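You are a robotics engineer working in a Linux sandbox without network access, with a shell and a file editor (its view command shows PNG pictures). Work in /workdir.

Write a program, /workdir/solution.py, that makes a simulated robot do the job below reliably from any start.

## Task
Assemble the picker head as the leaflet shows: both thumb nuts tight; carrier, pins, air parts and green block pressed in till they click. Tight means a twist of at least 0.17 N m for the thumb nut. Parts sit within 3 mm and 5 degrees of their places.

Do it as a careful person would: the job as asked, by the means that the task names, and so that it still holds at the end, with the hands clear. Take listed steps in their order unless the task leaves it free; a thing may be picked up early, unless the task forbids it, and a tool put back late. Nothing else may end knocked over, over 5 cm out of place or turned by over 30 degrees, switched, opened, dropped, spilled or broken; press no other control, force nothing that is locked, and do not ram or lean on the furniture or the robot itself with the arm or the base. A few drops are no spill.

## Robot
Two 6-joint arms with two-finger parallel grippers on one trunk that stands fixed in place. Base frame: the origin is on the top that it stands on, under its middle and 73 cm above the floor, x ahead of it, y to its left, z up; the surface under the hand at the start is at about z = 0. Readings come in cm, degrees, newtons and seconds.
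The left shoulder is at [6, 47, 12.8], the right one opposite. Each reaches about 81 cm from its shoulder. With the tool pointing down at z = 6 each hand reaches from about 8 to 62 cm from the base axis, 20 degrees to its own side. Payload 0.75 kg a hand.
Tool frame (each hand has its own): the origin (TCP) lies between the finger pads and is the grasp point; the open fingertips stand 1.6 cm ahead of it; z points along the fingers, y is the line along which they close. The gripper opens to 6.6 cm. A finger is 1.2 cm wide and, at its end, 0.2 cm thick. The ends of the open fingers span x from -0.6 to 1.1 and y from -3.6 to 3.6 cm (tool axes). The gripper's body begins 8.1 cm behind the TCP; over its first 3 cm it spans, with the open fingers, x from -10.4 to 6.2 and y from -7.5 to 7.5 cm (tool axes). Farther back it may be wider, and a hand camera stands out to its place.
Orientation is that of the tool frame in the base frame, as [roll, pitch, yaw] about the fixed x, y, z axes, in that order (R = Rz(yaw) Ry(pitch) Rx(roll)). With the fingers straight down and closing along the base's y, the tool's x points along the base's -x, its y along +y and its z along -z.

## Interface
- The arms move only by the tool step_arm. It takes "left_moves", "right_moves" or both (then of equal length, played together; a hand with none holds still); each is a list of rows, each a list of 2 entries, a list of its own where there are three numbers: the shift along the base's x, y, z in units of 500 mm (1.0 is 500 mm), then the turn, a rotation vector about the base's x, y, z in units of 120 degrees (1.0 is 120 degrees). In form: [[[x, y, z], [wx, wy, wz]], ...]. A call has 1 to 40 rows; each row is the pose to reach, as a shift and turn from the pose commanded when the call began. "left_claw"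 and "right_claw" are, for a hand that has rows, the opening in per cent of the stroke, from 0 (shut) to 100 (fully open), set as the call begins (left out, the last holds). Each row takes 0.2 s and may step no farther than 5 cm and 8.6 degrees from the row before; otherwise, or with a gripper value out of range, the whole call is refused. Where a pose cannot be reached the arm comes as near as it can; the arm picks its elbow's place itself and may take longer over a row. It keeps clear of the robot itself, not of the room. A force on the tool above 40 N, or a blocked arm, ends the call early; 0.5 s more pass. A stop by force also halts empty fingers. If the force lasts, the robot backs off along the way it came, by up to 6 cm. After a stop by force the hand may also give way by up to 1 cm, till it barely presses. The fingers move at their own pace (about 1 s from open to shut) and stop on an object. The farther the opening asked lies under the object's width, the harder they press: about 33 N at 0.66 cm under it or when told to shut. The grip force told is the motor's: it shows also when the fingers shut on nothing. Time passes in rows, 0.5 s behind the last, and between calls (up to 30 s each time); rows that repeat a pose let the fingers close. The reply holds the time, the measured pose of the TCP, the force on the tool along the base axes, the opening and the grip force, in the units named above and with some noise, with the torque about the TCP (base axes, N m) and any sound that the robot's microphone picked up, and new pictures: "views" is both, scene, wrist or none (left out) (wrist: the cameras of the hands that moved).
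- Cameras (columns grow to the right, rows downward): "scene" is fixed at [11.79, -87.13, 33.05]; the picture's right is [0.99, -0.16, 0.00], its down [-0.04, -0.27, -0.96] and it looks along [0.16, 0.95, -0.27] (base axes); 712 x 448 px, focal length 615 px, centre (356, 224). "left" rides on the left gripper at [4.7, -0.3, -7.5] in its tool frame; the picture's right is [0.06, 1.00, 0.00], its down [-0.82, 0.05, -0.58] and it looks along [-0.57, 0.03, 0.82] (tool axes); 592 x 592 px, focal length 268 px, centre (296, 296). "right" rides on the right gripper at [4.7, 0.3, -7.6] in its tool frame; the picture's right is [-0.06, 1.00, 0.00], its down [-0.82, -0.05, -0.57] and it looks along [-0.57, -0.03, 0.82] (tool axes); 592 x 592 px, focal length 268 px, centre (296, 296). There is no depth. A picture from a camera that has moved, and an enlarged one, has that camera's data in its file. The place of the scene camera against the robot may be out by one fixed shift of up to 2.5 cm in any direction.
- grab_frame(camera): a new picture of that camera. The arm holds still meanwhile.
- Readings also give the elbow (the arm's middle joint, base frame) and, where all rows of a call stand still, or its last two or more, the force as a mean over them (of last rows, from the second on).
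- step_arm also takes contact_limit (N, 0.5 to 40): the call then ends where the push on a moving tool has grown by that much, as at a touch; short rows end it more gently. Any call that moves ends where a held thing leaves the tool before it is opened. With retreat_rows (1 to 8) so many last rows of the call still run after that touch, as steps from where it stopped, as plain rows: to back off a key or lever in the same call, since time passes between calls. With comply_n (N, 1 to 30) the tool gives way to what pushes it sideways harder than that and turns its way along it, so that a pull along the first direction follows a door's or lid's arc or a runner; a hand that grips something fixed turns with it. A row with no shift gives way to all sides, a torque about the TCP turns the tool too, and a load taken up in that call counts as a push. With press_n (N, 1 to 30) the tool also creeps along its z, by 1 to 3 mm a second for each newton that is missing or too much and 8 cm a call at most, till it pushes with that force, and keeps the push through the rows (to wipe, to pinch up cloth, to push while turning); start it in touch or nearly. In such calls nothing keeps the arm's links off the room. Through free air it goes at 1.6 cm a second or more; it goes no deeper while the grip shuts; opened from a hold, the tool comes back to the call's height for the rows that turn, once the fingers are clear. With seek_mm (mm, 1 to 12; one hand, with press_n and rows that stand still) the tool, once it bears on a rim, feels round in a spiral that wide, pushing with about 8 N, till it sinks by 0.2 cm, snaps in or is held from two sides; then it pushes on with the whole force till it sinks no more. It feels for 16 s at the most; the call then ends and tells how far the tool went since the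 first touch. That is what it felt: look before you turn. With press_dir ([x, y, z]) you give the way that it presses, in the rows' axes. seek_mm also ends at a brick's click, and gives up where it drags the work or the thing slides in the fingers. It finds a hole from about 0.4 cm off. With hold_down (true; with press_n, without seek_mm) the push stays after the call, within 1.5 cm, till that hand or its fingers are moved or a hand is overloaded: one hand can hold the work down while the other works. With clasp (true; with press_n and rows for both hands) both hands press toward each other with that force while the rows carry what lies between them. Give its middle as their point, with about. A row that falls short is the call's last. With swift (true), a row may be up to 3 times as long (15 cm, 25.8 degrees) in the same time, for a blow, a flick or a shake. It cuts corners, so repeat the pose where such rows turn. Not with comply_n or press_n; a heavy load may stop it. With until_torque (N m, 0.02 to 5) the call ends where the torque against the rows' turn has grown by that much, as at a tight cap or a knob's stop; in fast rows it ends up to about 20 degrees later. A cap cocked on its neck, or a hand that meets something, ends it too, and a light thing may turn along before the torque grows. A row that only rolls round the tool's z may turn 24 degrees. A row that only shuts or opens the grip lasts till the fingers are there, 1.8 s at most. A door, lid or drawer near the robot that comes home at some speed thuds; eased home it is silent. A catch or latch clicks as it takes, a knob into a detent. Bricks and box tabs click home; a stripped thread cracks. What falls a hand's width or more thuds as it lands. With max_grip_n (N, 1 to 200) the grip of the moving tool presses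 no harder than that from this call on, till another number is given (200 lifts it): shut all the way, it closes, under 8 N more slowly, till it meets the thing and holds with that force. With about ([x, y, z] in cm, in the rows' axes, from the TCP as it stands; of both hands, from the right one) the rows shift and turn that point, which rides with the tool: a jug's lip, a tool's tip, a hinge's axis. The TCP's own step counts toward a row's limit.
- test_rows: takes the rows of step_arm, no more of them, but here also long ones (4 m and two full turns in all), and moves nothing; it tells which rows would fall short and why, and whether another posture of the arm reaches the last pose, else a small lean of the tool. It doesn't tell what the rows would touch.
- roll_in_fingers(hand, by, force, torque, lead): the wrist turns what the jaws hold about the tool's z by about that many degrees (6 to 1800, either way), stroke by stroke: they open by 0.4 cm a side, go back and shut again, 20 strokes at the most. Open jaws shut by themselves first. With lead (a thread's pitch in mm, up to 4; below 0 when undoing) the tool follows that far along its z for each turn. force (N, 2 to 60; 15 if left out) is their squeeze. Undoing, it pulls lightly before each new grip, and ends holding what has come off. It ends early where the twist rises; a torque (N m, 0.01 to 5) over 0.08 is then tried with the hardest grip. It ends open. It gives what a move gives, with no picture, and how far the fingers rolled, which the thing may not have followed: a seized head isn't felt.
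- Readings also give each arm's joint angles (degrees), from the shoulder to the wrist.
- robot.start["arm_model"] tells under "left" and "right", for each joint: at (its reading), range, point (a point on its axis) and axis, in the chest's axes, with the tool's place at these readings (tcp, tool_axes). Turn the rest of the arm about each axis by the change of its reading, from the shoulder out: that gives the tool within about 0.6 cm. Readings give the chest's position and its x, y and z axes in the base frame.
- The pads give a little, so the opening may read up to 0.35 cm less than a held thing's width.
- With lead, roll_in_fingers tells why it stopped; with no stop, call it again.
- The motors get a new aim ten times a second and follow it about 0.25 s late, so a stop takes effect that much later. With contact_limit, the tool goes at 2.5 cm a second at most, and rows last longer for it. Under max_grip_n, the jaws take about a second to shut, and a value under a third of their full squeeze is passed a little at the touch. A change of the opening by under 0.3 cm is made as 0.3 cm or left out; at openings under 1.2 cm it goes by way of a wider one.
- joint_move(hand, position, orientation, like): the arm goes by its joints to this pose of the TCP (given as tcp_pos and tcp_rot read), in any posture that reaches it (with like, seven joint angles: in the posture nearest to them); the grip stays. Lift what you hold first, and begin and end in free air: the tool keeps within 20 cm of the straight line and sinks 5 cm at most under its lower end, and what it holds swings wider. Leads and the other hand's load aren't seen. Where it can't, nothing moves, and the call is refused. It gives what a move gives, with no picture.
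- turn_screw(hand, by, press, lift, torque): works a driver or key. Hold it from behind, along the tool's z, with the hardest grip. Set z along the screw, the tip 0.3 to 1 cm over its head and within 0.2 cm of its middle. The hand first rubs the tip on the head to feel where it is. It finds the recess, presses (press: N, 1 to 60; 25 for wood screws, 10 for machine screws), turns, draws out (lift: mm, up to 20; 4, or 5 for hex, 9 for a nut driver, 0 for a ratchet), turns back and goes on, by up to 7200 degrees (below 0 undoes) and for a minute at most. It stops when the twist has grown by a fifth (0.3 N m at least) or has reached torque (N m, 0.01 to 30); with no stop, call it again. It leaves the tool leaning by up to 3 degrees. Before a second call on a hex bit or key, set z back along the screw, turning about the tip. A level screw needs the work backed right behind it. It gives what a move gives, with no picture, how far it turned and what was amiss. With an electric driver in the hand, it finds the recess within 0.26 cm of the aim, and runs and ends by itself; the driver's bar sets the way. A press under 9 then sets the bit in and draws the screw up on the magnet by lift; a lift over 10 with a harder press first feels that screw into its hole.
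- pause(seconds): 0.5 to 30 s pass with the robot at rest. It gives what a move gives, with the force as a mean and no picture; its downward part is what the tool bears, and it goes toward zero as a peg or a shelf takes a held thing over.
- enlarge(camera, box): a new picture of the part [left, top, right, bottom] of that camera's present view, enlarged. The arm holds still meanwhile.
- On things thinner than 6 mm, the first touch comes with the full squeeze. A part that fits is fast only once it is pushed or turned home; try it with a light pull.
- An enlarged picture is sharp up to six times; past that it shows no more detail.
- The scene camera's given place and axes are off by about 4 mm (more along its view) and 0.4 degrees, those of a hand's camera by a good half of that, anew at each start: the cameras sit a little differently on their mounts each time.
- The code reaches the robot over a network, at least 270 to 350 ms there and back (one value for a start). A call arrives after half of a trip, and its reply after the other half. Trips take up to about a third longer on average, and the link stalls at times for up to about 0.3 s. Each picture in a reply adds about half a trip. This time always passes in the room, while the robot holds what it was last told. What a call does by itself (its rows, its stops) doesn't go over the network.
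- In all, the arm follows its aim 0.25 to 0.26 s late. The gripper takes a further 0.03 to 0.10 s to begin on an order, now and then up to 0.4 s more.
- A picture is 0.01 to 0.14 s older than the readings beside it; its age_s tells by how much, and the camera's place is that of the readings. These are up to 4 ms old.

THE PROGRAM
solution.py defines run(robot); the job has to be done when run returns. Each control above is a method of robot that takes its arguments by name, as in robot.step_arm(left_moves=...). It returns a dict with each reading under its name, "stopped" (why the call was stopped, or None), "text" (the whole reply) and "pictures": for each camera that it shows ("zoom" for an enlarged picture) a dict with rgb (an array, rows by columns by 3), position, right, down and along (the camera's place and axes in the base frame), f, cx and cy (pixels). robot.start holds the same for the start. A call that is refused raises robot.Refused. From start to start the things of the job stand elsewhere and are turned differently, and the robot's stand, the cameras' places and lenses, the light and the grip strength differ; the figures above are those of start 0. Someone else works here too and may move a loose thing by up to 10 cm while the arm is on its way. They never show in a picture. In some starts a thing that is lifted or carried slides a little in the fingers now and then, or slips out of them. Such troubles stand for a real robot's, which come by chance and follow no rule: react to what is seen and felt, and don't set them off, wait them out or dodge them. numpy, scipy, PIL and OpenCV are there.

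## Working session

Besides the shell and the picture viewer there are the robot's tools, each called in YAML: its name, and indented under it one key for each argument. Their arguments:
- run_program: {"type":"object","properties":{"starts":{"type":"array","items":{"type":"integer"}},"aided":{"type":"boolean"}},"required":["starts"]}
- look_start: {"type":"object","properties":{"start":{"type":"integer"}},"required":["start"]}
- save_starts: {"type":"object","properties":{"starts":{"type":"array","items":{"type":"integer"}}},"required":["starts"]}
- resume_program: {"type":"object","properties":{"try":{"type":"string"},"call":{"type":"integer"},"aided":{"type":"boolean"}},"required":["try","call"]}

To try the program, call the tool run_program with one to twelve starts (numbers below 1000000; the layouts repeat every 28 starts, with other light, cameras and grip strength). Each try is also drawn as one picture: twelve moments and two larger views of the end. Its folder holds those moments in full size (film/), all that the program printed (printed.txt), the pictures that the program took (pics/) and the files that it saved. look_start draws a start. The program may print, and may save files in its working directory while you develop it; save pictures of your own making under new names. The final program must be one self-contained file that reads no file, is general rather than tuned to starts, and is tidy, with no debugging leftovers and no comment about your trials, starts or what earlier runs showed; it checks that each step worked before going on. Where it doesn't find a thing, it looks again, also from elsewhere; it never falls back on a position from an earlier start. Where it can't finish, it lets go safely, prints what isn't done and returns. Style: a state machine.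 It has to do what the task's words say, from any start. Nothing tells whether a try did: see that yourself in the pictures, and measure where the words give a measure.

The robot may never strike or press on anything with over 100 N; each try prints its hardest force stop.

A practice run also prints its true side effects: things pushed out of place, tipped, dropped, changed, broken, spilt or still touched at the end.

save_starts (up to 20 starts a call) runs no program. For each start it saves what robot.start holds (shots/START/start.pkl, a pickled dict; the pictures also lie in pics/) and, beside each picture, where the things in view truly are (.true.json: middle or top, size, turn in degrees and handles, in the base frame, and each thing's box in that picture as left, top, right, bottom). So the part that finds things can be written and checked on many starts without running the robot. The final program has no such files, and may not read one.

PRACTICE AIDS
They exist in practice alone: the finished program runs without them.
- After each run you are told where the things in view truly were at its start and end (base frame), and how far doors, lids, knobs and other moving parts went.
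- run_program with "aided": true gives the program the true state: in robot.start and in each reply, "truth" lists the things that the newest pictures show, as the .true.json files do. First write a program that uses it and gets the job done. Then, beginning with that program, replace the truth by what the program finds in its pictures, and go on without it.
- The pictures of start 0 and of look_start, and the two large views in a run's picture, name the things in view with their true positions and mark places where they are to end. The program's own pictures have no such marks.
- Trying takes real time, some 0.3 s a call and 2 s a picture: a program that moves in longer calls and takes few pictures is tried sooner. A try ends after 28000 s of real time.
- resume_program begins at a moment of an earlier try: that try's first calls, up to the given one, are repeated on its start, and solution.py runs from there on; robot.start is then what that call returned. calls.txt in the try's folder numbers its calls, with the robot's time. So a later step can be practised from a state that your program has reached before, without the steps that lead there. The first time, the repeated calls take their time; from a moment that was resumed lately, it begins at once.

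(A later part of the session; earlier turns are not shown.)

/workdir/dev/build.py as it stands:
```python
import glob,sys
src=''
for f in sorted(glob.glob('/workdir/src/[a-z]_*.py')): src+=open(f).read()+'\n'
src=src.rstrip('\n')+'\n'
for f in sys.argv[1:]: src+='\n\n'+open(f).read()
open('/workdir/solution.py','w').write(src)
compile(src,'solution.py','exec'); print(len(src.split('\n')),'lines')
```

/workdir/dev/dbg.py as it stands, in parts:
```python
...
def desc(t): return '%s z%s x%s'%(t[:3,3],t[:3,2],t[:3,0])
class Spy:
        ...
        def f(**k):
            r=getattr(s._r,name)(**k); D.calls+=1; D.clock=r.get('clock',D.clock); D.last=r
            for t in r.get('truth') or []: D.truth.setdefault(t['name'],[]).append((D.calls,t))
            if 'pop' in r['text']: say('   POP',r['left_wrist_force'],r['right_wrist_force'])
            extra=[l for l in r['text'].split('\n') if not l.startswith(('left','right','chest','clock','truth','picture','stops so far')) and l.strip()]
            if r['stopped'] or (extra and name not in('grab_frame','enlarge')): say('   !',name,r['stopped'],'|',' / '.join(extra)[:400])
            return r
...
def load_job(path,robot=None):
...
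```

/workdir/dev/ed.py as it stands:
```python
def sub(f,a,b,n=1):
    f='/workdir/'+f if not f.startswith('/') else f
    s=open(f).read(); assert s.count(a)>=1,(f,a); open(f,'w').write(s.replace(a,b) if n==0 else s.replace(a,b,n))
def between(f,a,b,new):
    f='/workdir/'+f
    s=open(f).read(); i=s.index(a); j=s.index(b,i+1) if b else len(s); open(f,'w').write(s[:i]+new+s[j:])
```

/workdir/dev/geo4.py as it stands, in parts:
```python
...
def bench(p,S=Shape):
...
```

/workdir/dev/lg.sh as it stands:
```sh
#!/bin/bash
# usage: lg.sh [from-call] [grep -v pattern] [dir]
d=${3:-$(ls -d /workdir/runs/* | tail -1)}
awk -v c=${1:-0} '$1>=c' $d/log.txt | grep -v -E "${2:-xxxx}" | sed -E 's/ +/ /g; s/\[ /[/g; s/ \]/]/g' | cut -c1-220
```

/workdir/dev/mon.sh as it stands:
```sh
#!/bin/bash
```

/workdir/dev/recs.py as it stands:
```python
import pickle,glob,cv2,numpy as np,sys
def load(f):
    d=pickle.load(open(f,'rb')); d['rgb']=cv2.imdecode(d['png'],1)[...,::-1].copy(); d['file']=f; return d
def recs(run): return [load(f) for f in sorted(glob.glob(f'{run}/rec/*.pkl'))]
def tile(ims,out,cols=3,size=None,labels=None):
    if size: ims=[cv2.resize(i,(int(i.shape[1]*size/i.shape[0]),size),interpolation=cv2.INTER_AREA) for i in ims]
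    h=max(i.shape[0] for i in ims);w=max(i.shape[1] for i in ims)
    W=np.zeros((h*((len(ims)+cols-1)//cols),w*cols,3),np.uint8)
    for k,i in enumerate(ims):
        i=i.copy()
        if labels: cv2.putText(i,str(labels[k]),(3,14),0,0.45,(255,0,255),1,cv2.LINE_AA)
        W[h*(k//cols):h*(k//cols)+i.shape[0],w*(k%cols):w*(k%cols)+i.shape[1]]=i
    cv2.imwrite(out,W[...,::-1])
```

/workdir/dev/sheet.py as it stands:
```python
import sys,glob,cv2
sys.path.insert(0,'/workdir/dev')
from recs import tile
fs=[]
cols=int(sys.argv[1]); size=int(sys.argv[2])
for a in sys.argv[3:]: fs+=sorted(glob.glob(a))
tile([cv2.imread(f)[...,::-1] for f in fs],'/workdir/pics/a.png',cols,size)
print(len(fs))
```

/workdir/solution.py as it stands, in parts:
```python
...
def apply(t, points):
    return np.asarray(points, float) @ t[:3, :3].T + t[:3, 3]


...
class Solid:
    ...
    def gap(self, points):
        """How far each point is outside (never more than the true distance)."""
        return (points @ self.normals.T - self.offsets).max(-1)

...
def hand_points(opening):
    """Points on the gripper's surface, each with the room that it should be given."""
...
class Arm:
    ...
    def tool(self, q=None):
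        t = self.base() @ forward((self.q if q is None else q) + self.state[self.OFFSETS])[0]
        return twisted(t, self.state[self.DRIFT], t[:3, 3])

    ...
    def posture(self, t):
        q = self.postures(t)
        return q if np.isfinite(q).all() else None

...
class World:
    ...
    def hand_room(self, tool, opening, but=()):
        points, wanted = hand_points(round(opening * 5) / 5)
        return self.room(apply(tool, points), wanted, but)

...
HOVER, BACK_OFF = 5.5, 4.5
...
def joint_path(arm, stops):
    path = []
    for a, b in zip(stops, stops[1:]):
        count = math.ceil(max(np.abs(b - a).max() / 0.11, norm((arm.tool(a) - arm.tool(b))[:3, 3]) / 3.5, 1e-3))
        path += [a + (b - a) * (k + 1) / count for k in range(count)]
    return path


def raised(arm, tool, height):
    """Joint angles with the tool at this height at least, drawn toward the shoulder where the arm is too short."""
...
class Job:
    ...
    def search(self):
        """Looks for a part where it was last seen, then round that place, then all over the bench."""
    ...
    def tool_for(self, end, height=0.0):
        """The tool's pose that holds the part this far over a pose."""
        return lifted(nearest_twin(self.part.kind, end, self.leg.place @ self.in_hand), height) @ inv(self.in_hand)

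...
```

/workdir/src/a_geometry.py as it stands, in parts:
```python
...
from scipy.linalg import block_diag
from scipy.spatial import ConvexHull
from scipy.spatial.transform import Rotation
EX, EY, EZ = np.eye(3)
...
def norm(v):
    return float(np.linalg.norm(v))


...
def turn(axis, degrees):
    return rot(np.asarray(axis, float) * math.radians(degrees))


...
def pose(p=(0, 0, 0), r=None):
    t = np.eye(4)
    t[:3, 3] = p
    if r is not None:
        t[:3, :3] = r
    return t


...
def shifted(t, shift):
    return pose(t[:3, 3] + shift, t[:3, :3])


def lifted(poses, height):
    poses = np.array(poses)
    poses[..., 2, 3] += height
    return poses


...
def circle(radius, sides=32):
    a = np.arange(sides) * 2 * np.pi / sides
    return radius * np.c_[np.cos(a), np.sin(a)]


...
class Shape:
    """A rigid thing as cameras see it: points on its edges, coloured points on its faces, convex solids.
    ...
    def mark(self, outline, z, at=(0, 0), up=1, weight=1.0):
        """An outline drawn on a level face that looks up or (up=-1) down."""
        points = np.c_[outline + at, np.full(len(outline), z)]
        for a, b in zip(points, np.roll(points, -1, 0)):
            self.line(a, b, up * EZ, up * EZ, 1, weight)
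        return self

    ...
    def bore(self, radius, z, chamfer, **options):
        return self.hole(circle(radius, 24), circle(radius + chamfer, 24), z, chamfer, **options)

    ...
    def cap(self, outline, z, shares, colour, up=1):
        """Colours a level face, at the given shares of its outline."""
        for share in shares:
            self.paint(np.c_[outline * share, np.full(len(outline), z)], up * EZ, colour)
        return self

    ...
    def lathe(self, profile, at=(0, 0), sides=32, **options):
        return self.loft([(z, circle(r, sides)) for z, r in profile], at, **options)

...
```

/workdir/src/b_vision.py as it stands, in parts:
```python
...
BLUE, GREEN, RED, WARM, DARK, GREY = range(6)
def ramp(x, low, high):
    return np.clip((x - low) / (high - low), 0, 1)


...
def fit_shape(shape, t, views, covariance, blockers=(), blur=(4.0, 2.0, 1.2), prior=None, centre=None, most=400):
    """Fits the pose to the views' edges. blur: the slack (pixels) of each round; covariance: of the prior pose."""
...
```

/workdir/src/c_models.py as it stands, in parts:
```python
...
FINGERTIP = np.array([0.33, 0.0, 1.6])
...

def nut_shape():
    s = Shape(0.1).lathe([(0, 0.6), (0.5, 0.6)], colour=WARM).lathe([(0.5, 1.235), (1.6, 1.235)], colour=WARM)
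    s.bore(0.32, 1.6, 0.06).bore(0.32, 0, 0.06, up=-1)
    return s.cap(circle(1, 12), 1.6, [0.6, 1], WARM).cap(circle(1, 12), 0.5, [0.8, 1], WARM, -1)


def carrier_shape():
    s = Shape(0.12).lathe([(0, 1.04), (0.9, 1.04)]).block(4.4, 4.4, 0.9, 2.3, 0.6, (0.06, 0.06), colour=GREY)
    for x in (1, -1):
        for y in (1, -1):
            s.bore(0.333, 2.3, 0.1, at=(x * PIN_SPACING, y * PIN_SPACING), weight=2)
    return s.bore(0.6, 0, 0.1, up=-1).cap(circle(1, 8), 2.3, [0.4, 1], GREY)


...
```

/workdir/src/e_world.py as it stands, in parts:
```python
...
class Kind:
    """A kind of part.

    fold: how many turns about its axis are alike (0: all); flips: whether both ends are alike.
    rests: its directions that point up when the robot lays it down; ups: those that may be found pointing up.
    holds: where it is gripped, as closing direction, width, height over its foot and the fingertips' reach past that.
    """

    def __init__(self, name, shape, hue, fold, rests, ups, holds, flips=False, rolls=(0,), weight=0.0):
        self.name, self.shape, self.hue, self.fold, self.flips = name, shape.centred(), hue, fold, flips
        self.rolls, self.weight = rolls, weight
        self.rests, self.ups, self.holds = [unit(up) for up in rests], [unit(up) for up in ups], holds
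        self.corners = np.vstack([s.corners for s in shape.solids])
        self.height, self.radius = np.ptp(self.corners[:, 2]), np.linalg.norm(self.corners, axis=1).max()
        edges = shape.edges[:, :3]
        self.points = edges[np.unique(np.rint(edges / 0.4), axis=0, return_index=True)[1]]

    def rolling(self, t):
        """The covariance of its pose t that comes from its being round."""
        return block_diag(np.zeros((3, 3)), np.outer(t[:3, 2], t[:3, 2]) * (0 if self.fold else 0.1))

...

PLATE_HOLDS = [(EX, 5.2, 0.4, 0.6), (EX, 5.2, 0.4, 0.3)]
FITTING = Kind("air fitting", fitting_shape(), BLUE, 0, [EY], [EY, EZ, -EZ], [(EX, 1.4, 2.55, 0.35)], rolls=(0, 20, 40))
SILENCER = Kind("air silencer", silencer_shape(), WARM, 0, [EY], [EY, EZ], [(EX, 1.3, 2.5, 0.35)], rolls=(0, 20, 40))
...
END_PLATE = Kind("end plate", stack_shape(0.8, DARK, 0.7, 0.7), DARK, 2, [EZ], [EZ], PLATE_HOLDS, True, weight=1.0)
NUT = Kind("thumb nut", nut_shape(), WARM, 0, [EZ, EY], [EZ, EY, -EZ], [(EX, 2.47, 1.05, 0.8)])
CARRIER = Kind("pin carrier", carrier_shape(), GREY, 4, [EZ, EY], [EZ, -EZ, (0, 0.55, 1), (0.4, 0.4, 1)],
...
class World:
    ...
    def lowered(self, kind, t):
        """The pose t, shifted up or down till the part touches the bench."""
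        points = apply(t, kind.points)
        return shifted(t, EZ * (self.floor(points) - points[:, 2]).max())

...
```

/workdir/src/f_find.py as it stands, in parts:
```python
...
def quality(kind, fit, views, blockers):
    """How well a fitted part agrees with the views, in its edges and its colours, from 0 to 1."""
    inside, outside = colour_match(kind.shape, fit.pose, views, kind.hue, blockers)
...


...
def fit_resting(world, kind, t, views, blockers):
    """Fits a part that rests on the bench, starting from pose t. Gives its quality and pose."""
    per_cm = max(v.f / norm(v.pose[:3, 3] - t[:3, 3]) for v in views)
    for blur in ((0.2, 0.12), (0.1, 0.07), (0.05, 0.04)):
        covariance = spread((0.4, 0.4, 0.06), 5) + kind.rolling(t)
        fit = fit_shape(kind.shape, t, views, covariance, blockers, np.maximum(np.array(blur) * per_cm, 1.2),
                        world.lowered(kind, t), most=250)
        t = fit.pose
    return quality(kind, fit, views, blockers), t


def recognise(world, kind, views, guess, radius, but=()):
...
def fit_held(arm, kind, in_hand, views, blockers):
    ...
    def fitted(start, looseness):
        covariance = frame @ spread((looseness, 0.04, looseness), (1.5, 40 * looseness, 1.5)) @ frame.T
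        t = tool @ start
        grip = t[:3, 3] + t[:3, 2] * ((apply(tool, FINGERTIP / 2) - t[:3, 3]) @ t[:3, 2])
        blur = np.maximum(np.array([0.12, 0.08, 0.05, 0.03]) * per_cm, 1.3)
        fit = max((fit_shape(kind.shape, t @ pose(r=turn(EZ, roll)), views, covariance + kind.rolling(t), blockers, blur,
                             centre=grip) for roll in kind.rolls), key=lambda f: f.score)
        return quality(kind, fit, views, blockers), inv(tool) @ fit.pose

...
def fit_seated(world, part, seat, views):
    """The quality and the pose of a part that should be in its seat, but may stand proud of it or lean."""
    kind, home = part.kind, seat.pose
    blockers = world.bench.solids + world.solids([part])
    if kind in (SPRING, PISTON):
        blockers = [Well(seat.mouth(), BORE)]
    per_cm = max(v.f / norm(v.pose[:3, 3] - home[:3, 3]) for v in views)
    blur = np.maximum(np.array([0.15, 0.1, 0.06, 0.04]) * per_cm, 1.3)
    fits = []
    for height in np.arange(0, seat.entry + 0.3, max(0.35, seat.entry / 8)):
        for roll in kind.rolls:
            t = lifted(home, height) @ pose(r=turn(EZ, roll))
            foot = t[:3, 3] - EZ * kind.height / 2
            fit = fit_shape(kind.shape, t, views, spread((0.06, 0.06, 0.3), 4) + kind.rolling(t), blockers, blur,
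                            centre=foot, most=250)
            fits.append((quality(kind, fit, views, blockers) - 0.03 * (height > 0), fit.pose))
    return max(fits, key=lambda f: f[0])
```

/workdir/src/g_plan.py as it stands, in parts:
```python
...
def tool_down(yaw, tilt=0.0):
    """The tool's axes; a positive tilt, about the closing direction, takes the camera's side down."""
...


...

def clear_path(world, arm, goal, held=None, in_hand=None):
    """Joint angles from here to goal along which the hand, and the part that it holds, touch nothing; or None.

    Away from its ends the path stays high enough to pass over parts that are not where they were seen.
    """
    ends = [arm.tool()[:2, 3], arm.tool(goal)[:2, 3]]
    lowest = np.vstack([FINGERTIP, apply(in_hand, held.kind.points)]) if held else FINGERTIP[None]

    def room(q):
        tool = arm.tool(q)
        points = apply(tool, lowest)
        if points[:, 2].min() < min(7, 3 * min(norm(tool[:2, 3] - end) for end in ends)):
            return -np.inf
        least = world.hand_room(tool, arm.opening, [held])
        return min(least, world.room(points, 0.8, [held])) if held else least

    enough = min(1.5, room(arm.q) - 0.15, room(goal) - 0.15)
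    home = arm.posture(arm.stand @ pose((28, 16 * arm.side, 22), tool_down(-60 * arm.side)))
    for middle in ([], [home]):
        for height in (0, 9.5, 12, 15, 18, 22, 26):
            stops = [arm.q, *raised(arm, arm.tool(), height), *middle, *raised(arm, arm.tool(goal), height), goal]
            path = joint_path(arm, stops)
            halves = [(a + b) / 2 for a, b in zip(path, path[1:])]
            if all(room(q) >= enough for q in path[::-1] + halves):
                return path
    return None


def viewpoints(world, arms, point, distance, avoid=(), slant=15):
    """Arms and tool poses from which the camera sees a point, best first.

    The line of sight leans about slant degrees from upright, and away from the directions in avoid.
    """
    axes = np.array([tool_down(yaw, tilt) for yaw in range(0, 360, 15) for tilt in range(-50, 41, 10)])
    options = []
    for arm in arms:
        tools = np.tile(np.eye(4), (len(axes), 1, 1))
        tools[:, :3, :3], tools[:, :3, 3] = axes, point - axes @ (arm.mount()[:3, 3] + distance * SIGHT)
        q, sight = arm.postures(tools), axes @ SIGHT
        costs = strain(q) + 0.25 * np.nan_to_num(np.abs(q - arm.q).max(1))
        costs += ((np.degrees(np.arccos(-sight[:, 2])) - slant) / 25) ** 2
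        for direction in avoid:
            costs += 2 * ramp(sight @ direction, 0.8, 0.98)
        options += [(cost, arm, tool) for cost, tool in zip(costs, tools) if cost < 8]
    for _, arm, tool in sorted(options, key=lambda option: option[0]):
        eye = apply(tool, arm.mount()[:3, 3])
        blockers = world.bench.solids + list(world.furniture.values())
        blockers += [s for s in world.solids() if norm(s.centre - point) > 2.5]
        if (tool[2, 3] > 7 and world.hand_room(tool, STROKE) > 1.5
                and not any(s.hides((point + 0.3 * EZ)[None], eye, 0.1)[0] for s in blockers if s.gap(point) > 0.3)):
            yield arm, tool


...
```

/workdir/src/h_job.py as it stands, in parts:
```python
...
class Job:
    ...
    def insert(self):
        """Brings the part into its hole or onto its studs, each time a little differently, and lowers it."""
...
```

View /workdir/pics/a.png

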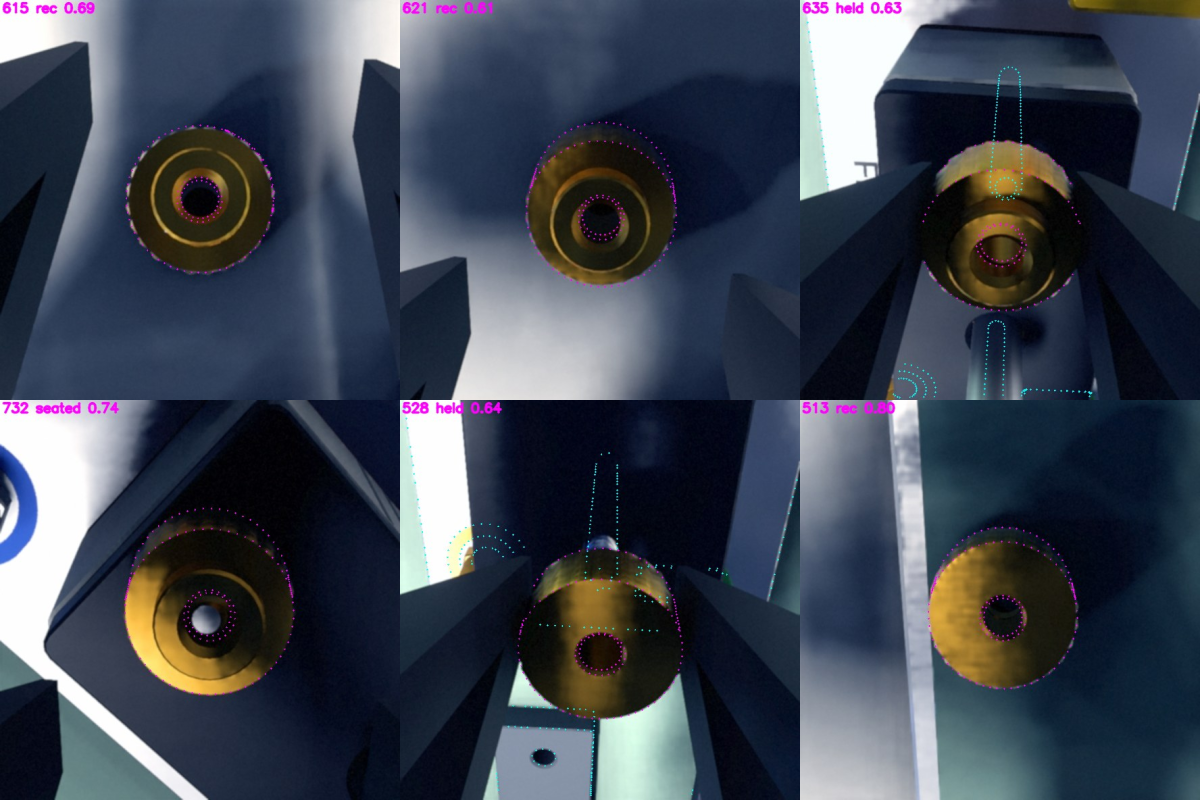

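```bash
cd /workdir; cat > /tmp/e.py <<'EOF'
import sys; sys.path.insert(0,'/workdir/dev')
from ed import *
between('src/c_models.py','def nut_shape','def carrier_shape','''def nut_shape():
    s = Shape(0.1).lathe([(0, 0.75), (0.05, 0.8), (0.5, 0.8)], colour=WARM, creases=[0, 1])
    s.lathe([(0.5, 1.235), (1.6, 1.235)], colour=WARM).mark(circle(0.35), 1.6).bore(0.32, 0, 0.15, up=-1, weight=2)
    return s.cap(circle(1, 12), 1.6, [0.6, 1], WARM).cap(circle(1, 12), 0.5, [0.9, 1.1], WARM, -1)


''')
sub('src/e_world.py','''    holds: where''','''    likenesses: poses in its own frame that look much like it at a glance.
    holds: where''')
sub('src/e_world.py','rolls=(0,), weight=0.0','likenesses=(), weight=0.0')
sub('src/e_world.py','self.rolls, self.weight = rolls, weight','self.likenesses, self.weight = [np.eye(4), *likenesses], weight')
sub('src/e_world.py','rolls=(0, 20, 40)','likenesses=HEX_ROLLS',0)
sub('src/e_world.py','PLATE_HOLDS = [','HEX_ROLLS = [pose(r=turn(EZ, degrees)) for degrees in (20, 40)]\nPLATE_HOLDS = [')
sub('src/e_world.py','[(EX, 2.47, 1.05, 0.8)])','[(EX, 2.47, 1.05, 0.8)],\n           likenesses=[pose(0.5 * EZ, turn(EX, 180))])')
sub('src/f_find.py','''        fit = max((fit_shape(kind.shape, t @ pose(r=turn(EZ, roll)), views, covariance + kind.rolling(t), blockers, blur,
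                             centre=grip) for roll in kind.rolls), key=lambda f: f.score)''','''        fit = max((fit_shape(kind.shape, t @ like, views, covariance + kind.rolling(t), blockers, blur, centre=grip)
                   for like in kind.likenesses), key=lambda f: f.score)''')
sub('src/f_find.py','''        for roll in kind.rolls:
            t = lifted(home, height) @ pose(r=turn(EZ, roll))''','''        for like in kind.likenesses:
            t = lifted(home, height) @ like''')
sub('src/f_find.py','''    return quality(kind, fit, views, blockers), t

''','''    afloat = abs((t - world.lowered(kind, t))[2, 3])
    return quality(kind, fit, views, blockers) - 0.1 * ramp(afloat, 0.12, 0.35), t

''')
EOF
python /tmp/e.py; dev/lg.sh 0 "localise|slide|grip |PLAN|STEADY|ALIGN|CARRY|GRASP|APPROACH|RELEASE|VERIFY|agree" runs/044_start3 | awk '/CHOOSE cylinder/{p=1} p' | cut -c1-190 | head -14;  dev/lg.sh 0 "localise|slide|grip |PLAN|STEADY|ALIGN|CARRY|GRASP|APPROACH|RELEASE|VERIFY|agree" runs/044_start3 | awk '/CHOOSE spring/{p=1} p' | cut -c1-190 | head -12; grep -h "seated" runs/044_start3/log.txt | sed -E 's/ +/ /g' | tail -12 | cut -c1-100
```

```text
 291 599s CHOOSE cylinder block 04:48
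 291 599s leg spring left cost 0.1 final 1 pick [-14.91 12.28 3.45] z[-0.01 0.01 -1.] x[-0.25 0.97 0.01] open 3.8 place [0. -0.33 9.95] z[0. 0. -1.] x[0. 1. 0.] cpu 0.0
 294 605s recognise spring 0.88 [-14.98 12.55 1.94] z[0. 0.03 1.] x[1. 0.1 -0.01] TRUE-est [-0. 0. -0.] tilt 0 yaw 89.0 cpu 1.3
 294 605s leg spring left cost 0.0 final 1 pick [-14.86 12.28 3.49] z[-0. -0.03 -1.] x[-0.35 0.94 -0.02] open 3.8 place [0. -0.33 9.95] z[0. 0. -1.] x[0. 1. 0.] cpu 0.0
 303 624s held 0.63 change [-0.11 0.02 0.07 -0.75 -6.63 -8.76] cpu 0.2
 303 624s miss [-0.12 0.04 6.79 -6.89 -1.52 0.] TRUE-est [0.02 0.16 0.01] tilt 1 yaw 69.0
 306 627s held 0.66 change [-0.22 0.02 0.4 -0.8 7.94 2.77] cpu 0.2
 306 627s miss [-0.06 -0.22 4.07 7.94 -0.44 0.] TRUE-est [-0.04 0.32 0.43] tilt 8 yaw 68.0
 309 631s held 0.59 change [0.12 -0.05 -0.02 -1.34 3.34 5.83] cpu 0.2
 309 631s miss [0.02 0.14 4.68 2.97 -1.56 0.] TRUE-est [0.08 0.26 0.42] tilt 1 yaw 69.0
 312 634s held 0.63 change [-0.1 0.02 0.01 -0.15 -4.92 1.16] cpu 0.3
 312 634s miss [0.08 -0.07 4.71 -4.97 -0.37 0.] TRUE-est [0.02 0.37 0.39] tilt 4 yaw 69.0
 312 634s INSERT spring 
 322 650s seated 0.49 miss [0.01 -0.12 2.69 2.18 0.53 -0.] TRUE-est [0. -0.3 3.1] tilt 42 yaw 67.0 cpu 0.3
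 408 849s CHOOSE spring 04:54
 408 849s leg piston left cost 3.8 final 1 pick [-25.38 7.75 1.73] z[0.74 -0.03 -0.68] x[-0.68 0.03 -0.74] open 2.7 place [1. 0.58 10.87] z[-0.69 -0.4 -0.61] x[-0.53 -0.3 0.79] cpu 0.1
 408 849s FAILED 1 Trouble('no clear path') -> recover
 408 849s RECOVER piston 
 410 854s SEARCH piston 
 412 857s sightings piston 0.83[-23.5 7.6 0.9] 0.83[-23.5 7.6 0.9] 0.83[-23.5 7.6 0.9] 0.67[-19.6 7.6 1.6] cpu 3
 415 869s recognise piston 0.85 [-23.41 7.63 1.06] z[-0.99 0.03 -0.15] x[-0.04 -1. 0.05] TRUE-est [-0.1 -0. -0.1] tilt 99 yaw 94.0 cpu 0.6
 415 869s leg piston left cost 3.4 final 1 pick [-25.7 7.71 1.59] z[0.63 -0.02 -0.78] x[0.78 -0.03 0.63] open 2.7 place [0.76 0.44 11.29] z[-0.75 -0.43 -0.5] x[0.43 0.25 -0.87] cpu 0.0
 418 873s recognise piston 0.84 [-23.41 7.64 1.04] z[-0.99 0.04 -0.15] x[-0.06 -0.98 0.2] TRUE-est [-0.1 -0. -0.] tilt 99 yaw 94.0 cpu 0.6
 418 873s leg piston left cost 3.3 final 1 pick [-25.69 7.72 1.59] z[0.62 -0.02 -0.78] x[0.78 -0.03 0.62] open 2.7 place [0.76 0.44 11.29] z[-0.75 -0.43 -0.5] x[0.43 0.25 -0.87] cpu 0.1
 425 890s FAILED 2 Trouble('no clear path') -> recover
 425 890s RECOVER piston 
 291 599s seated 0.85 miss [ 0.01 -0.03 0. 0.04 0.14 0.39] TRUE-est [ 0. -0.1 0. ] tilt 0 yaw -90.0 
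 322 650s seated 0.49 miss [ 0.01 -0.12 2.69 2.18 0.53 -0. ] TRUE-est [ 0. -0.3 3.1] tilt 42 yaw 67.
 325 657s seated 0.51 miss [-0.04 0.09 2.04 -1.21 -0.38 -0. ] TRUE-est [ 0. -0.3 3.1] tilt 42 yaw 67
 330 668s seated 0.63 miss [-0.04 0.06 2.03 -1.75 -1.93 -0. ] TRUE-est [ 0. -0.3 3.1] tilt 42 yaw 67
 333 675s seated 0.58 miss [-0. 0.11 1.88 -0.92 -2.16 -0. ] TRUE-est [ 0. -0.3 3.1] tilt 42 yaw 67.0
 337 683s seated 0.64 miss [ 0.01 0.01 3.36 -1.29 2.24 0. ] TRUE-est [ 0. -0.3 3.1] tilt 42 yaw 67.0
 340 691s seated 0.59 miss [-0.01 -0.07 2.37 -0.48 -3.92 0. ] TRUE-est [ 0. -0.3 3.1] tilt 42 yaw 67
 369 770s seated 0.67 miss [-0.04 0.02 1.72 -0.65 -1.61 0. ] TRUE-est [ 0.1 -0.3 3. ] tilt 27 yaw 63
 373 781s seated 0.64 miss [-0.04 0.03 1.73 -0.28 -1.59 -0. ] TRUE-est [ 0.1 -0.3 3. ] tilt 27 yaw 6
 377 790s seated 0.64 miss [ 0.06 0. 2. -0.65 -0.79 -0. ] TRUE-est [ 0.1 -0.3 3. ] tilt 27 yaw 63.0 
 381 801s seated 0.63 miss [ 0.02 -0.24 2.75 8.27 4.29 0. ] TRUE-est [ 0.1 -0.3 3. ] tilt 27 yaw 63.
 408 849s seated 0.69 miss [ 0.03 -0.01 -0.32 0.99 0.49 0. ] TRUE-est [ 0. 0. -0.] tilt 0 yaw 44.0 c
```

```bash
cd /workdir; r=runs/044_start3/dbg; python dev/sheet.py 4 330 $r/0294* $r/0303* $r/0306* $r/0309* $r/0322* $r/0325* $r/0369* $r/0408*; for k in 0 2 4 5 6 7 8 9 10; do echo "-- $k"; dev/lg.sh 0 xxx runs/044_start$k | awk '/CHOOSE cylinder/{p=1} /CHOOSE spring/{p=0} p' | grep -E "held|seated|FAILED" | cut -c1-90; done
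```

```text
8
-- 0
 317 699s held 0.86 change [-0.04 0.03 0.07 -0.88 1.2 -7.21] cpu 0.3
 320 703s held 0.89 change [-0. 0.01 0. 4.25 0.44 9.8] cpu 0.3
 330 720s seated 0.86 miss [0.07 -0.01 -0.24 -0.59 4.13 0.] TRUE-est [0.1 0.1 -0.] tilt 0 
-- 2
 310 649s held 0.64 change [0.1 -0.02 0.01 -0.57 1.95 0.75] cpu 0.3
 314 654s held 0.66 change [-0.01 -0.01 0.01 -0.36 0.86 -1.33] cpu 0.3
 323 669s seated 0.53 miss [-0.11 -0.19 2.5 6.96 -1.51 0.] TRUE-est [0. 0. -0.] tilt 0 yaw
 327 681s seated 0.66 miss [0.05 -0.05 0.03 1.45 -0.2 -0.] TRUE-est [0. 0. -0.] tilt 0 yaw
-- 4
 360 759s held 0.58 change [-0.06 -0. 0.05 -1.37 -5.08 -12.13] cpu 0.2
 364 765s held 0.64 change [-0.22 -0.02 0.43 -1.58 7.84 11.33] cpu 0.3
 367 768s held 0.64 change [-0.01 0. 0.01 -0.42 -0. -0.35] cpu 0.3
 376 784s seated 0.55 miss [0.04 -0.14 0.14 4.82 0.94 0.] TRUE-est [0. -0.1 -0.] tilt 0 ya
-- 5
 323 726s FAILED 1 Trouble('no clear path') -> recover
 344 786s held 0.83 change [0. -0.06 0.22 5.71 16.19 -3.03] cpu 0.3
 347 790s held 0.81 change [-0.05 0.04 -0.05 7.37 -6.39 -10.49] cpu 0.3
 350 794s held 0.80 change [0.05 -0.02 0.03 -3.29 6.23 3.78] cpu 0.3
 353 798s held 0.82 change [-0.03 0.03 -0.05 8.14 -5.45 -10.67] cpu 0.2
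 361 811s seated 0.78 miss [0.12 0.02 -0.32 -0.37 4.02 -0.] TRUE-est [0.1 0. -0.] tilt 180
 365 824s seated 0.86 miss [0.13 0.05 -0.07 -1.83 4.63 -0.] TRUE-est [0.1 0. -0.] tilt 180
-- 6
 327 700s held 0.84 change [-0.01 0.01 -0.03 -8.98 -0.96 6.73] cpu 0.3
 330 703s held 0.87 change [-0. 0. 0.01 -8.92 0.35 6.68] cpu 0.3
 338 716s seated 0.78 miss [0.08 0.02 -0.39 0.04 3.56 0.] TRUE-est [0.1 0.1 -0.] tilt 180 
 342 728s seated 0.69 miss [0.09 0.09 -0.14 -2.18 4.12 -0.] TRUE-est [0.1 0.1 -0.] tilt 18
-- 7
 467 1053s held 0.68 change [-0.22 -0.02 0.27 -0.46 1. 6.7] cpu 0.3
 471 1058s held 0.63 change [-0. -0.01 0.01 -0.45 0.05 -2.82] cpu 0.3
 479 1071s seated 0.62 miss [0.01 0.27 2.87 -9.53 0.18 0.] TRUE-est [0. -0.1 -0.] tilt 0 y
 482 1077s seated 0.75 miss [0.21 0.04 -0.33 -1.23 3.25 0.] TRUE-est [0. -0.1 -0.] tilt 0 
 482 1077s FAILED 1 'it sits badly' -> steady
 482 1077s FAILED 2 Trouble('no grip takes it to its seat') -> recover
 487 1088s seated 0.94 miss [0.02 -0.05 -0.13 2.29 0.7 -0.] TRUE-est [0. -0.1 -0.] tilt 0 
-- 8
 276 578s FAILED 1 Trouble('no clear path') -> recover
 297 637s held 0.85 change [0. -0.03 0.05 8.22 4.47 -5.] cpu 0.2
 300 640s held 0.79 change [0.05 -0.04 -0.01 14.45 6.12 -9.87] cpu 0.2
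 303 644s held 0.76 change [0.03 0.01 0.03 -3.77 4.02 2.85] cpu 0.2
 306 647s held 0.74 change [0. 0.01 -0.01 0.5 0.07 -1.6] cpu 0.2
 317 665s seated 0.63 miss [-0.04 0.12 -0.02 -3.7 0.58 0.] TRUE-est [-0.2 0. 3.] tilt 22 y
-- 9
 402 930s FAILED 1 Trouble('the fingers missed it') -> recover
 432 1001s held 0.63 change [-0.2 -0.03 0.46 0.28 -9.3 1.46] cpu 0.2
 435 1005s held 0.71 change [0.09 0.07 0.08 -1.36 3.45 13.7] cpu 0.3
 438 1009s held 0.71 change [-0.05 -0.06 -0.04 -2.05 4.14 8.43] cpu 0.3
 441 1012s held 0.67 change [-0.01 -0.02 0.01 0.42 -0.14 2.78] cpu 0.3
 450 1028s seated 0.64 miss [0.01 -0.2 2.91 7.96 0.34 0.] TRUE-est [0. 0. -0.] tilt 0 yaw 
 453 1035s seated 0.70 miss [-0. 0. 0.03 0.97 -1.71 -0.] TRUE-est [0. 0. -0.] tilt 0 yaw 1
-- 10
 476 1037s FAILED 1 'it is not where it was' -> search
 494 1085s held 0.63 change [-0.12 -0.01 -0.03 -0.63 -6.18 4.11] cpu 0.3
 497 1089s held 0.75 change [-0.17 0. 0.27 -0.07 5.74 9.06] cpu 0.3
 500 1093s held 0.71 change [-0. -0. 0.01 -0.22 -0.09 3.53] cpu 0.3
 509 1108s seated 0.61 miss [-0.03 -0.27 2.86 9.83 -0.8 -0.] TRUE-est [0. -0.1 -0.] tilt 0
 512 1115s seated 0.66 miss [0.01 -0.06 0.05 0.42 0.1 -0.] TRUE-est [0. -0.1 -0.] tilt 0 y
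```

View /workdir/pics/a.png

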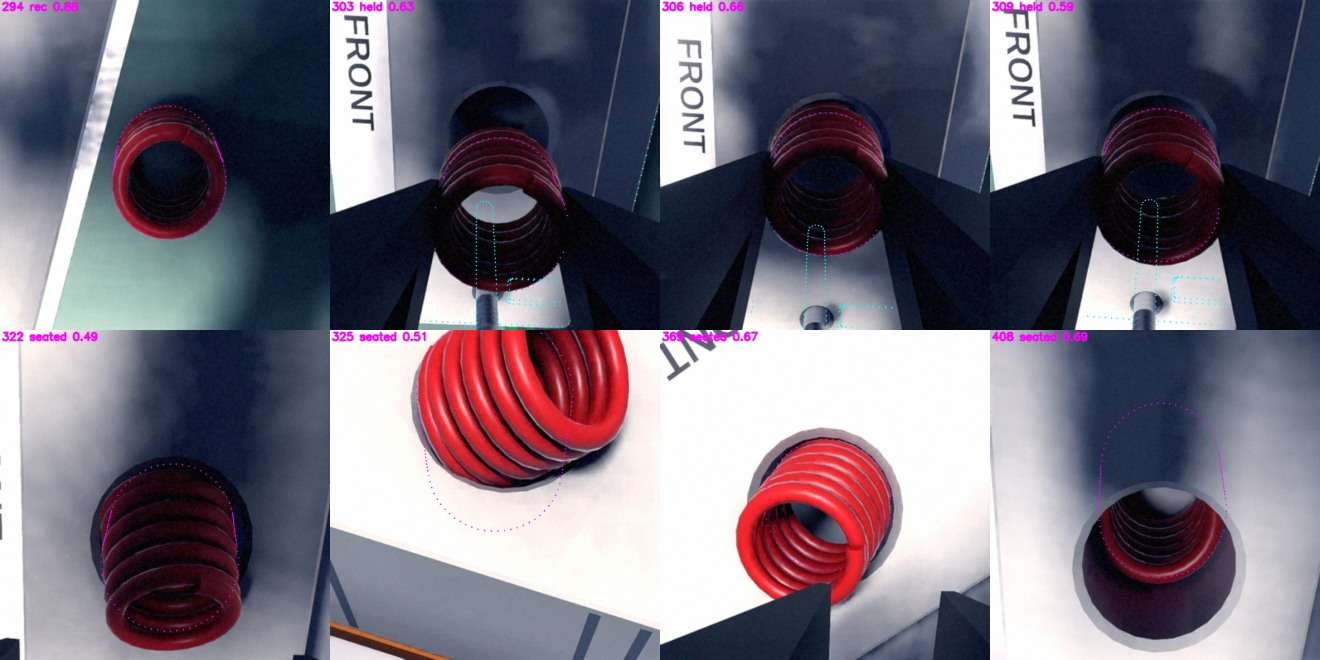

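```bash
cd /workdir; python dev/build.py dev/dbg.py >/dev/null; cat > dev/p1.py <<'EOF'
exec(open('/workdir/solution.py').read())
import glob
say=lambda *a:None; snap=lambda *a:None
def who(world,points,wanted,but):
    named=[('bench%d'%i,s) for i,s in enumerate(world.bench.solids)]+list(world.furniture.items())+[(p.kind.name,s) for p in world.parts if p not in but for s in p.solids]
    r=sorted(((s.gap(points)-wanted).min(),n) for n,s in named)[0]
    return '%.2f %s'%r
def L(p): return load_job(glob.glob('/workdir/runs/'+p)[0])[0]
EOF
cat > /tmp/p.py <<'EOF'
exec(open('/workdir/dev/p1.py').read())
for f in ('044_start3/st/0408_recover*','044_start3/st/0425_recover*','044_start5/st/0323_recover*','044_start8/st/0276_recover*'):
    job=L(f); w=job.world; arm=job.leg.arm
    held=job.part if job.in_hand is not None else None
    if held:
        over=job.tool_for(job.seat.pose,job.seat.entry+1.2); goal=raised(arm,over,over[2,3]+1.6)[0]
    else: goal=arm.posture(lifted(job.leg.pick,HOVER))
    print(f,arm.hand,np.degrees(arm.q).round(),np.degrees(goal).round(),desc(arm.tool()),desc(arm.tool(goal)))
    P,W=hand_points(round(arm.opening*5)/5)
    for h in (0,12,18,26):
        path=joint_path(arm,[arm.q,*raised(arm,arm.tool(),h),*raised(arm,arm.tool(goal),h),goal])
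        rs=[w.hand_room(arm.tool(q),arm.opening,[held]) for q in path]; k=int(np.argmin(rs))
        print(' ',h,len(path),k,who(w,apply(arm.tool(path[k]),P),W,[held]),'ends %.2f %.2f'%(w.hand_room(arm.tool(),arm.opening,[held]),rs[-1]),arm.tool(path[k])[:3,3],'minz %.1f'%min(arm.tool(q)[2,3] for q in path))
EOF
python /tmp/p.py; cat runs/044_start*/log.txt | grep -A1 "  held" | sed -E 's/ +/ /g; s/\[ /[/g' | python -c "
import sys,re
L=sys.stdin.read().split('\n')
for a,b in zip(L,L[1:]):
    m=re.search(r'held (\S+) change \[(.*?)\]',a)
    if m:
        v=[abs(float(x)) for x in m[2].split()]
        if (max(v[:3])>0.28 or v[4]>8) and float(m[1])>0.7: print(a[:70],b[b.find('TRUE'):][:45])
"
```

```text
044_start3/st/0408_recover* left [-50.  12.  89. -12.  67.  42.] [-114.   10.  123.   42.   75. -136.] [-0.02  0.4  16.08] z[ 0.01 -0.25 -0.97] x[ 0.01  0.97 -0.25] [-25.38   7.75   7.23] z[ 0.74 -0.03 -0.68] x[-0.68  0.03 -0.74]
  0 31 19 -0.51 mast ends 2.50 2.50 [-19.65   4.83   7.57] minz 7.1
  12 31 19 -0.17 mast ends 2.50 2.50 [-20.18   5.14  10.95] minz 7.2
  18 31 17 -0.00 mast ends 2.50 2.50 [-19.65   4.71  15.76] minz 7.2
  26 33 18 0.07 mast ends 2.50 2.50 [-19.66   4.33  24.04] minz 7.2
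044_start3/st/0425_recover* left [-111.    6.  124.   35.   69.   51.] [-33.  35.  71. -56. 102. 119.] [-25.8    7.73   7.07] z[ 0.61 -0.03 -0.79] x[ 0.79 -0.03  0.61] [ 0.86  0.5  15.7 ] z[-0.75 -0.43 -0.49] x[ 0.43  0.25 -0.87]
  0 17 4 -2.06 mast ends 2.50 2.50 [-22.14   7.2    5.96] minz 6.0
  12 18 5 -1.79 mast ends 2.50 2.50 [-22.52   7.     9.84] minz 9.5
  18 20 7 -1.57 mast ends 2.50 2.50 [-22.82   6.53  14.88] minz 9.8
  26 24 12 -1.51 mast ends 2.50 2.50 [-19.92   2.58  21.72] minz 10.1
044_start5/st/0323_recover* left [ -52.   36.   59.  -11.   73. -139.] [-89.   7. 119.  37.  63.  68.] [ 0.03  0.55 12.49] z[ 0.01 -0.29 -0.96] x[ 0.   -0.96  0.29] [-20.66  14.95   7.47] z[ 0.54  0.04 -0.84] x[0.84 0.06 0.54]
  0 35 30 -1.96 mast ends 2.50 0.10 [-19.6   13.29   7.66] minz 7.5
  12 37 31 -2.03 mast ends 2.50 0.10 [-19.73  13.36  11.91] minz 7.5
  18 42 34 -2.11 mast ends 2.50 0.10 [-19.8   13.34  18.01] minz 7.5
  26 47 37 -2.14 mast ends 2.50 0.10 [-19.86  13.59  26.  ] minz 7.5
044_start8/st/0276_recover* left [-57.  24.  77.   5.  80.  33.] [-103.   14.  114.   49.   70.   53.] [-0.06 -0.17 12.86] z[-0.01  0.   -1.  ] x[0. 1. 0.] [-20.42   3.15   7.24] z[ 0.66  0.03 -0.75] x[0.75 0.03 0.66]
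  0 10 6 -0.34 mast ends 2.50 1.64 [-16.19   1.92   7.78] minz 7.2
  12 11 6 -0.25 mast ends 2.50 1.64 [-16.34   1.97  11.5 ] minz 7.2
  18 14 7 -0.36 mast ends 2.50 1.64 [-16.38   1.8   17.39] minz 7.2
  26 19 10 -0.62 mast ends 2.50 1.64 [-16.44   1.46  25.6 ] minz 7.2
 153 341s held 0.97 change [0.31 0. 0.44 0.18 19.82 -0.12] cpu 0.4 TRUE-est [-0.06 -0.54 0.08] tilt 0 yaw -90.0
 156 344s held 0.91 change [-0.42 -0.01 -0.47 0.26 -24.66 0.16] cpu 0. TRUE-est [-0.02 0.11 -0.01] tilt 20 yaw -90.0
 238 513s held 0.74 change [-0. 0.03 0.56 -0.65 -0.46 0.28] cpu 0.3 TRUE-est [0.04 -0.05 -0.02] tilt 1 yaw 90.0
 393 824s held 0.72 change [-0.21 -0.03 0.59 0.7 14.27 2.23] cpu 0.3 TRUE-est [0.03 -0.03 -0.18] tilt 24 yaw 39.0
 554 1286s held 0.84 change [0.09 0.01 -0.01 0.08 11.26 -2.4 ] cpu 0.3 TRUE-est [-0.07 -0.06 0.03] tilt 11 yaw -107.
 344 786s held 0.83 change [0. -0.06 0.22 5.71 16.19 -3.03] cpu 0.3 TRUE-est [-0.03 0.16 0.11] tilt 174 yaw -150.
```

```bash
cd /workdir; cat > /tmp/e.py <<'EOF'
import sys; sys.path.insert(0,'/workdir/dev')
from ed import *
between('src/g_plan.py','def clear_path(','def viewpoints','''def waypoints(arm, goal):
    """Joint angles that a path may go by: its two ends first, then postures over and beside them."""
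    points = [arm.q, goal, arm.posture(arm.stand @ pose((28, 16 * arm.side, 22), tool_down(-60 * arm.side)))]
    for tool in (arm.tool(), arm.tool(goal)):
        for height in (9.5, 12, 15, 18, 22, 26):
            points += raised(arm, tool, height) if height > tool[2, 3] else []
        for shift in ((8, 0, 0), (16, 0, 0), (8, 10 * arm.side, 0), (0, 12 * arm.side, 0), (-8, 0, 0)):
            points += raised(arm, shifted(tool, shift), 16)
    return np.array(points)


def clear_path(world, arm, goal, held=None, in_hand=None):
    """Joint angles from here to goal along which the hand, and the part that it holds, touch nothing; or None.

    Away from its ends the path stays high enough to pass over parts that are not where they were seen.
    """
    ends = [arm.tool()[:2, 3], arm.tool(goal)[:2, 3]]
    lowest = np.vstack([FINGERTIP, apply(in_hand, held.kind.points)]) if held else FINGERTIP[None]

    def room(q):
        tool = arm.tool(q)
        points = apply(tool, lowest)
        if points[:, 2].min() < min(7, 3 * min(norm(tool[:2, 3] - end) for end in ends)):
            return -np.inf
        least = world.hand_room(tool, arm.opening, [held])
        return min(least, world.room(points, 0.8, [held])) if held else least

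    @functools.lru_cache(maxsize=None)
    def is_clear(a, b):
        steps = [stops[a]] + joint_path(arm, stops[[a, b]])
        halves = [(u + v) / 2 for u, v in zip(steps, steps[1:])]
        return all(room(q) >= enough for q in steps[:0:-3] + halves + steps[1:])

    enough, stops = min(1.5, room(arm.q) - 0.15, room(goal) - 0.15), waypoints(arm, goal)
    lengths = 0.05 + np.linalg.norm((stops[:, None] - stops) * (1, 1, 1, 0.4, 0.4, 0.3), axis=2)
    while True:
        route, before = [1], dijkstra(lengths, indices=0, return_predecessors=True)[1]
        while route[0] > 0:
            route.insert(0, before[route[0]])
        if route[0] < 0:
            return None
        blocked = next(((a, b) for a, b in zip(route, route[1:]) if not is_clear(a, b)), None)
        if blocked is None:
            return joint_path(arm, stops[route])
        lengths[blocked] = np.inf


''')
sub('src/a_geometry.py','from scipy.spatial import ConvexHull','from scipy.sparse.csgraph import dijkstra\nfrom scipy.spatial import ConvexHull')
EOF
python /tmp/e.py; python dev/build.py dev/dbg.py >/dev/null; grep -h "FAILED" runs/044_start7/log.txt | head -10 | cut -c1-90; cat > /tmp/p.py <<'EOF'
exec(open('/workdir/dev/p1.py').read())
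for f in ['044_start3/st/0408_recover*','044_start3/st/0425_recover*','044_start5/st/0323_recover*','044_start8/st/0276_recover*']+sys.argv[1:]:
    job=L(f); w=job.world; arm=job.leg.arm
    held=job.part if job.in_hand is not None else None
    if held:
        over=job.tool_for(job.seat.pose,job.seat.entry+1.2); goal=raised(arm,over,over[2,3]+1.6)[0]
    else: goal=arm.posture(lifted(job.leg.pick,HOVER))
    t=time.time(); p=clear_path(w,arm,goal,held,job.in_hand)
    print(f,p and len(p),'%.1fs'%(time.time()-t),p and ' '.join(str(arm.tool(q)[:3,3].round()) for q in p[::5]))
EOF
python /tmp/p.py
```

```text
  93  243s FAILED 1 'it is not where it was' -> search
 181  435s FAILED 1 Trouble('no grip takes it to its seat') -> recover
 199  486s FAILED 2 Trouble('the fingers missed it') -> recover
 210  523s FAILED 3 Trouble('no grip takes it to its seat') -> recover
 254  616s FAILED 4 Trouble('it does not click') -> recover
 279  676s FAILED 5 Trouble('no clear path') -> recover
 282  678s FAILED 6 Trouble('no clear path') -> recover
 285  682s FAILED 7 Trouble('no clear path') -> recover
 288  685s FAILED 8 Trouble('no clear path') -> recover
 482 1077s FAILED 1 'it sits badly' -> steady
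044_start3/st/0408_recover* 30 0.1s [-1.  1. 16.] [-6.  2. 14.] [-10.   4.  14.] [-13.   6.  14.] [-15.   7.  15.] [-17.   8.  16.]
044_start3/st/0425_recover* 20 0.2s [-24.   7.   9.] [-17.   8.  14.] [-15.   5.  13.] [-7.  1. 15.]
044_start5/st/0323_recover* 41 0.1s [-0.  1. 13.] [-3.  2. 13.] [-5.  4. 13.] [-7.  6. 14.] [-9.  8. 14.] [-10.  10.  15.] [-11.  12.  15.] [-12.  15.  16.] [-21.  15.   7.]
044_start8/st/0276_recover* 11 0.0s [-2.  0. 13.] [-11.   3.  15.] [-20.   3.   7.]
```

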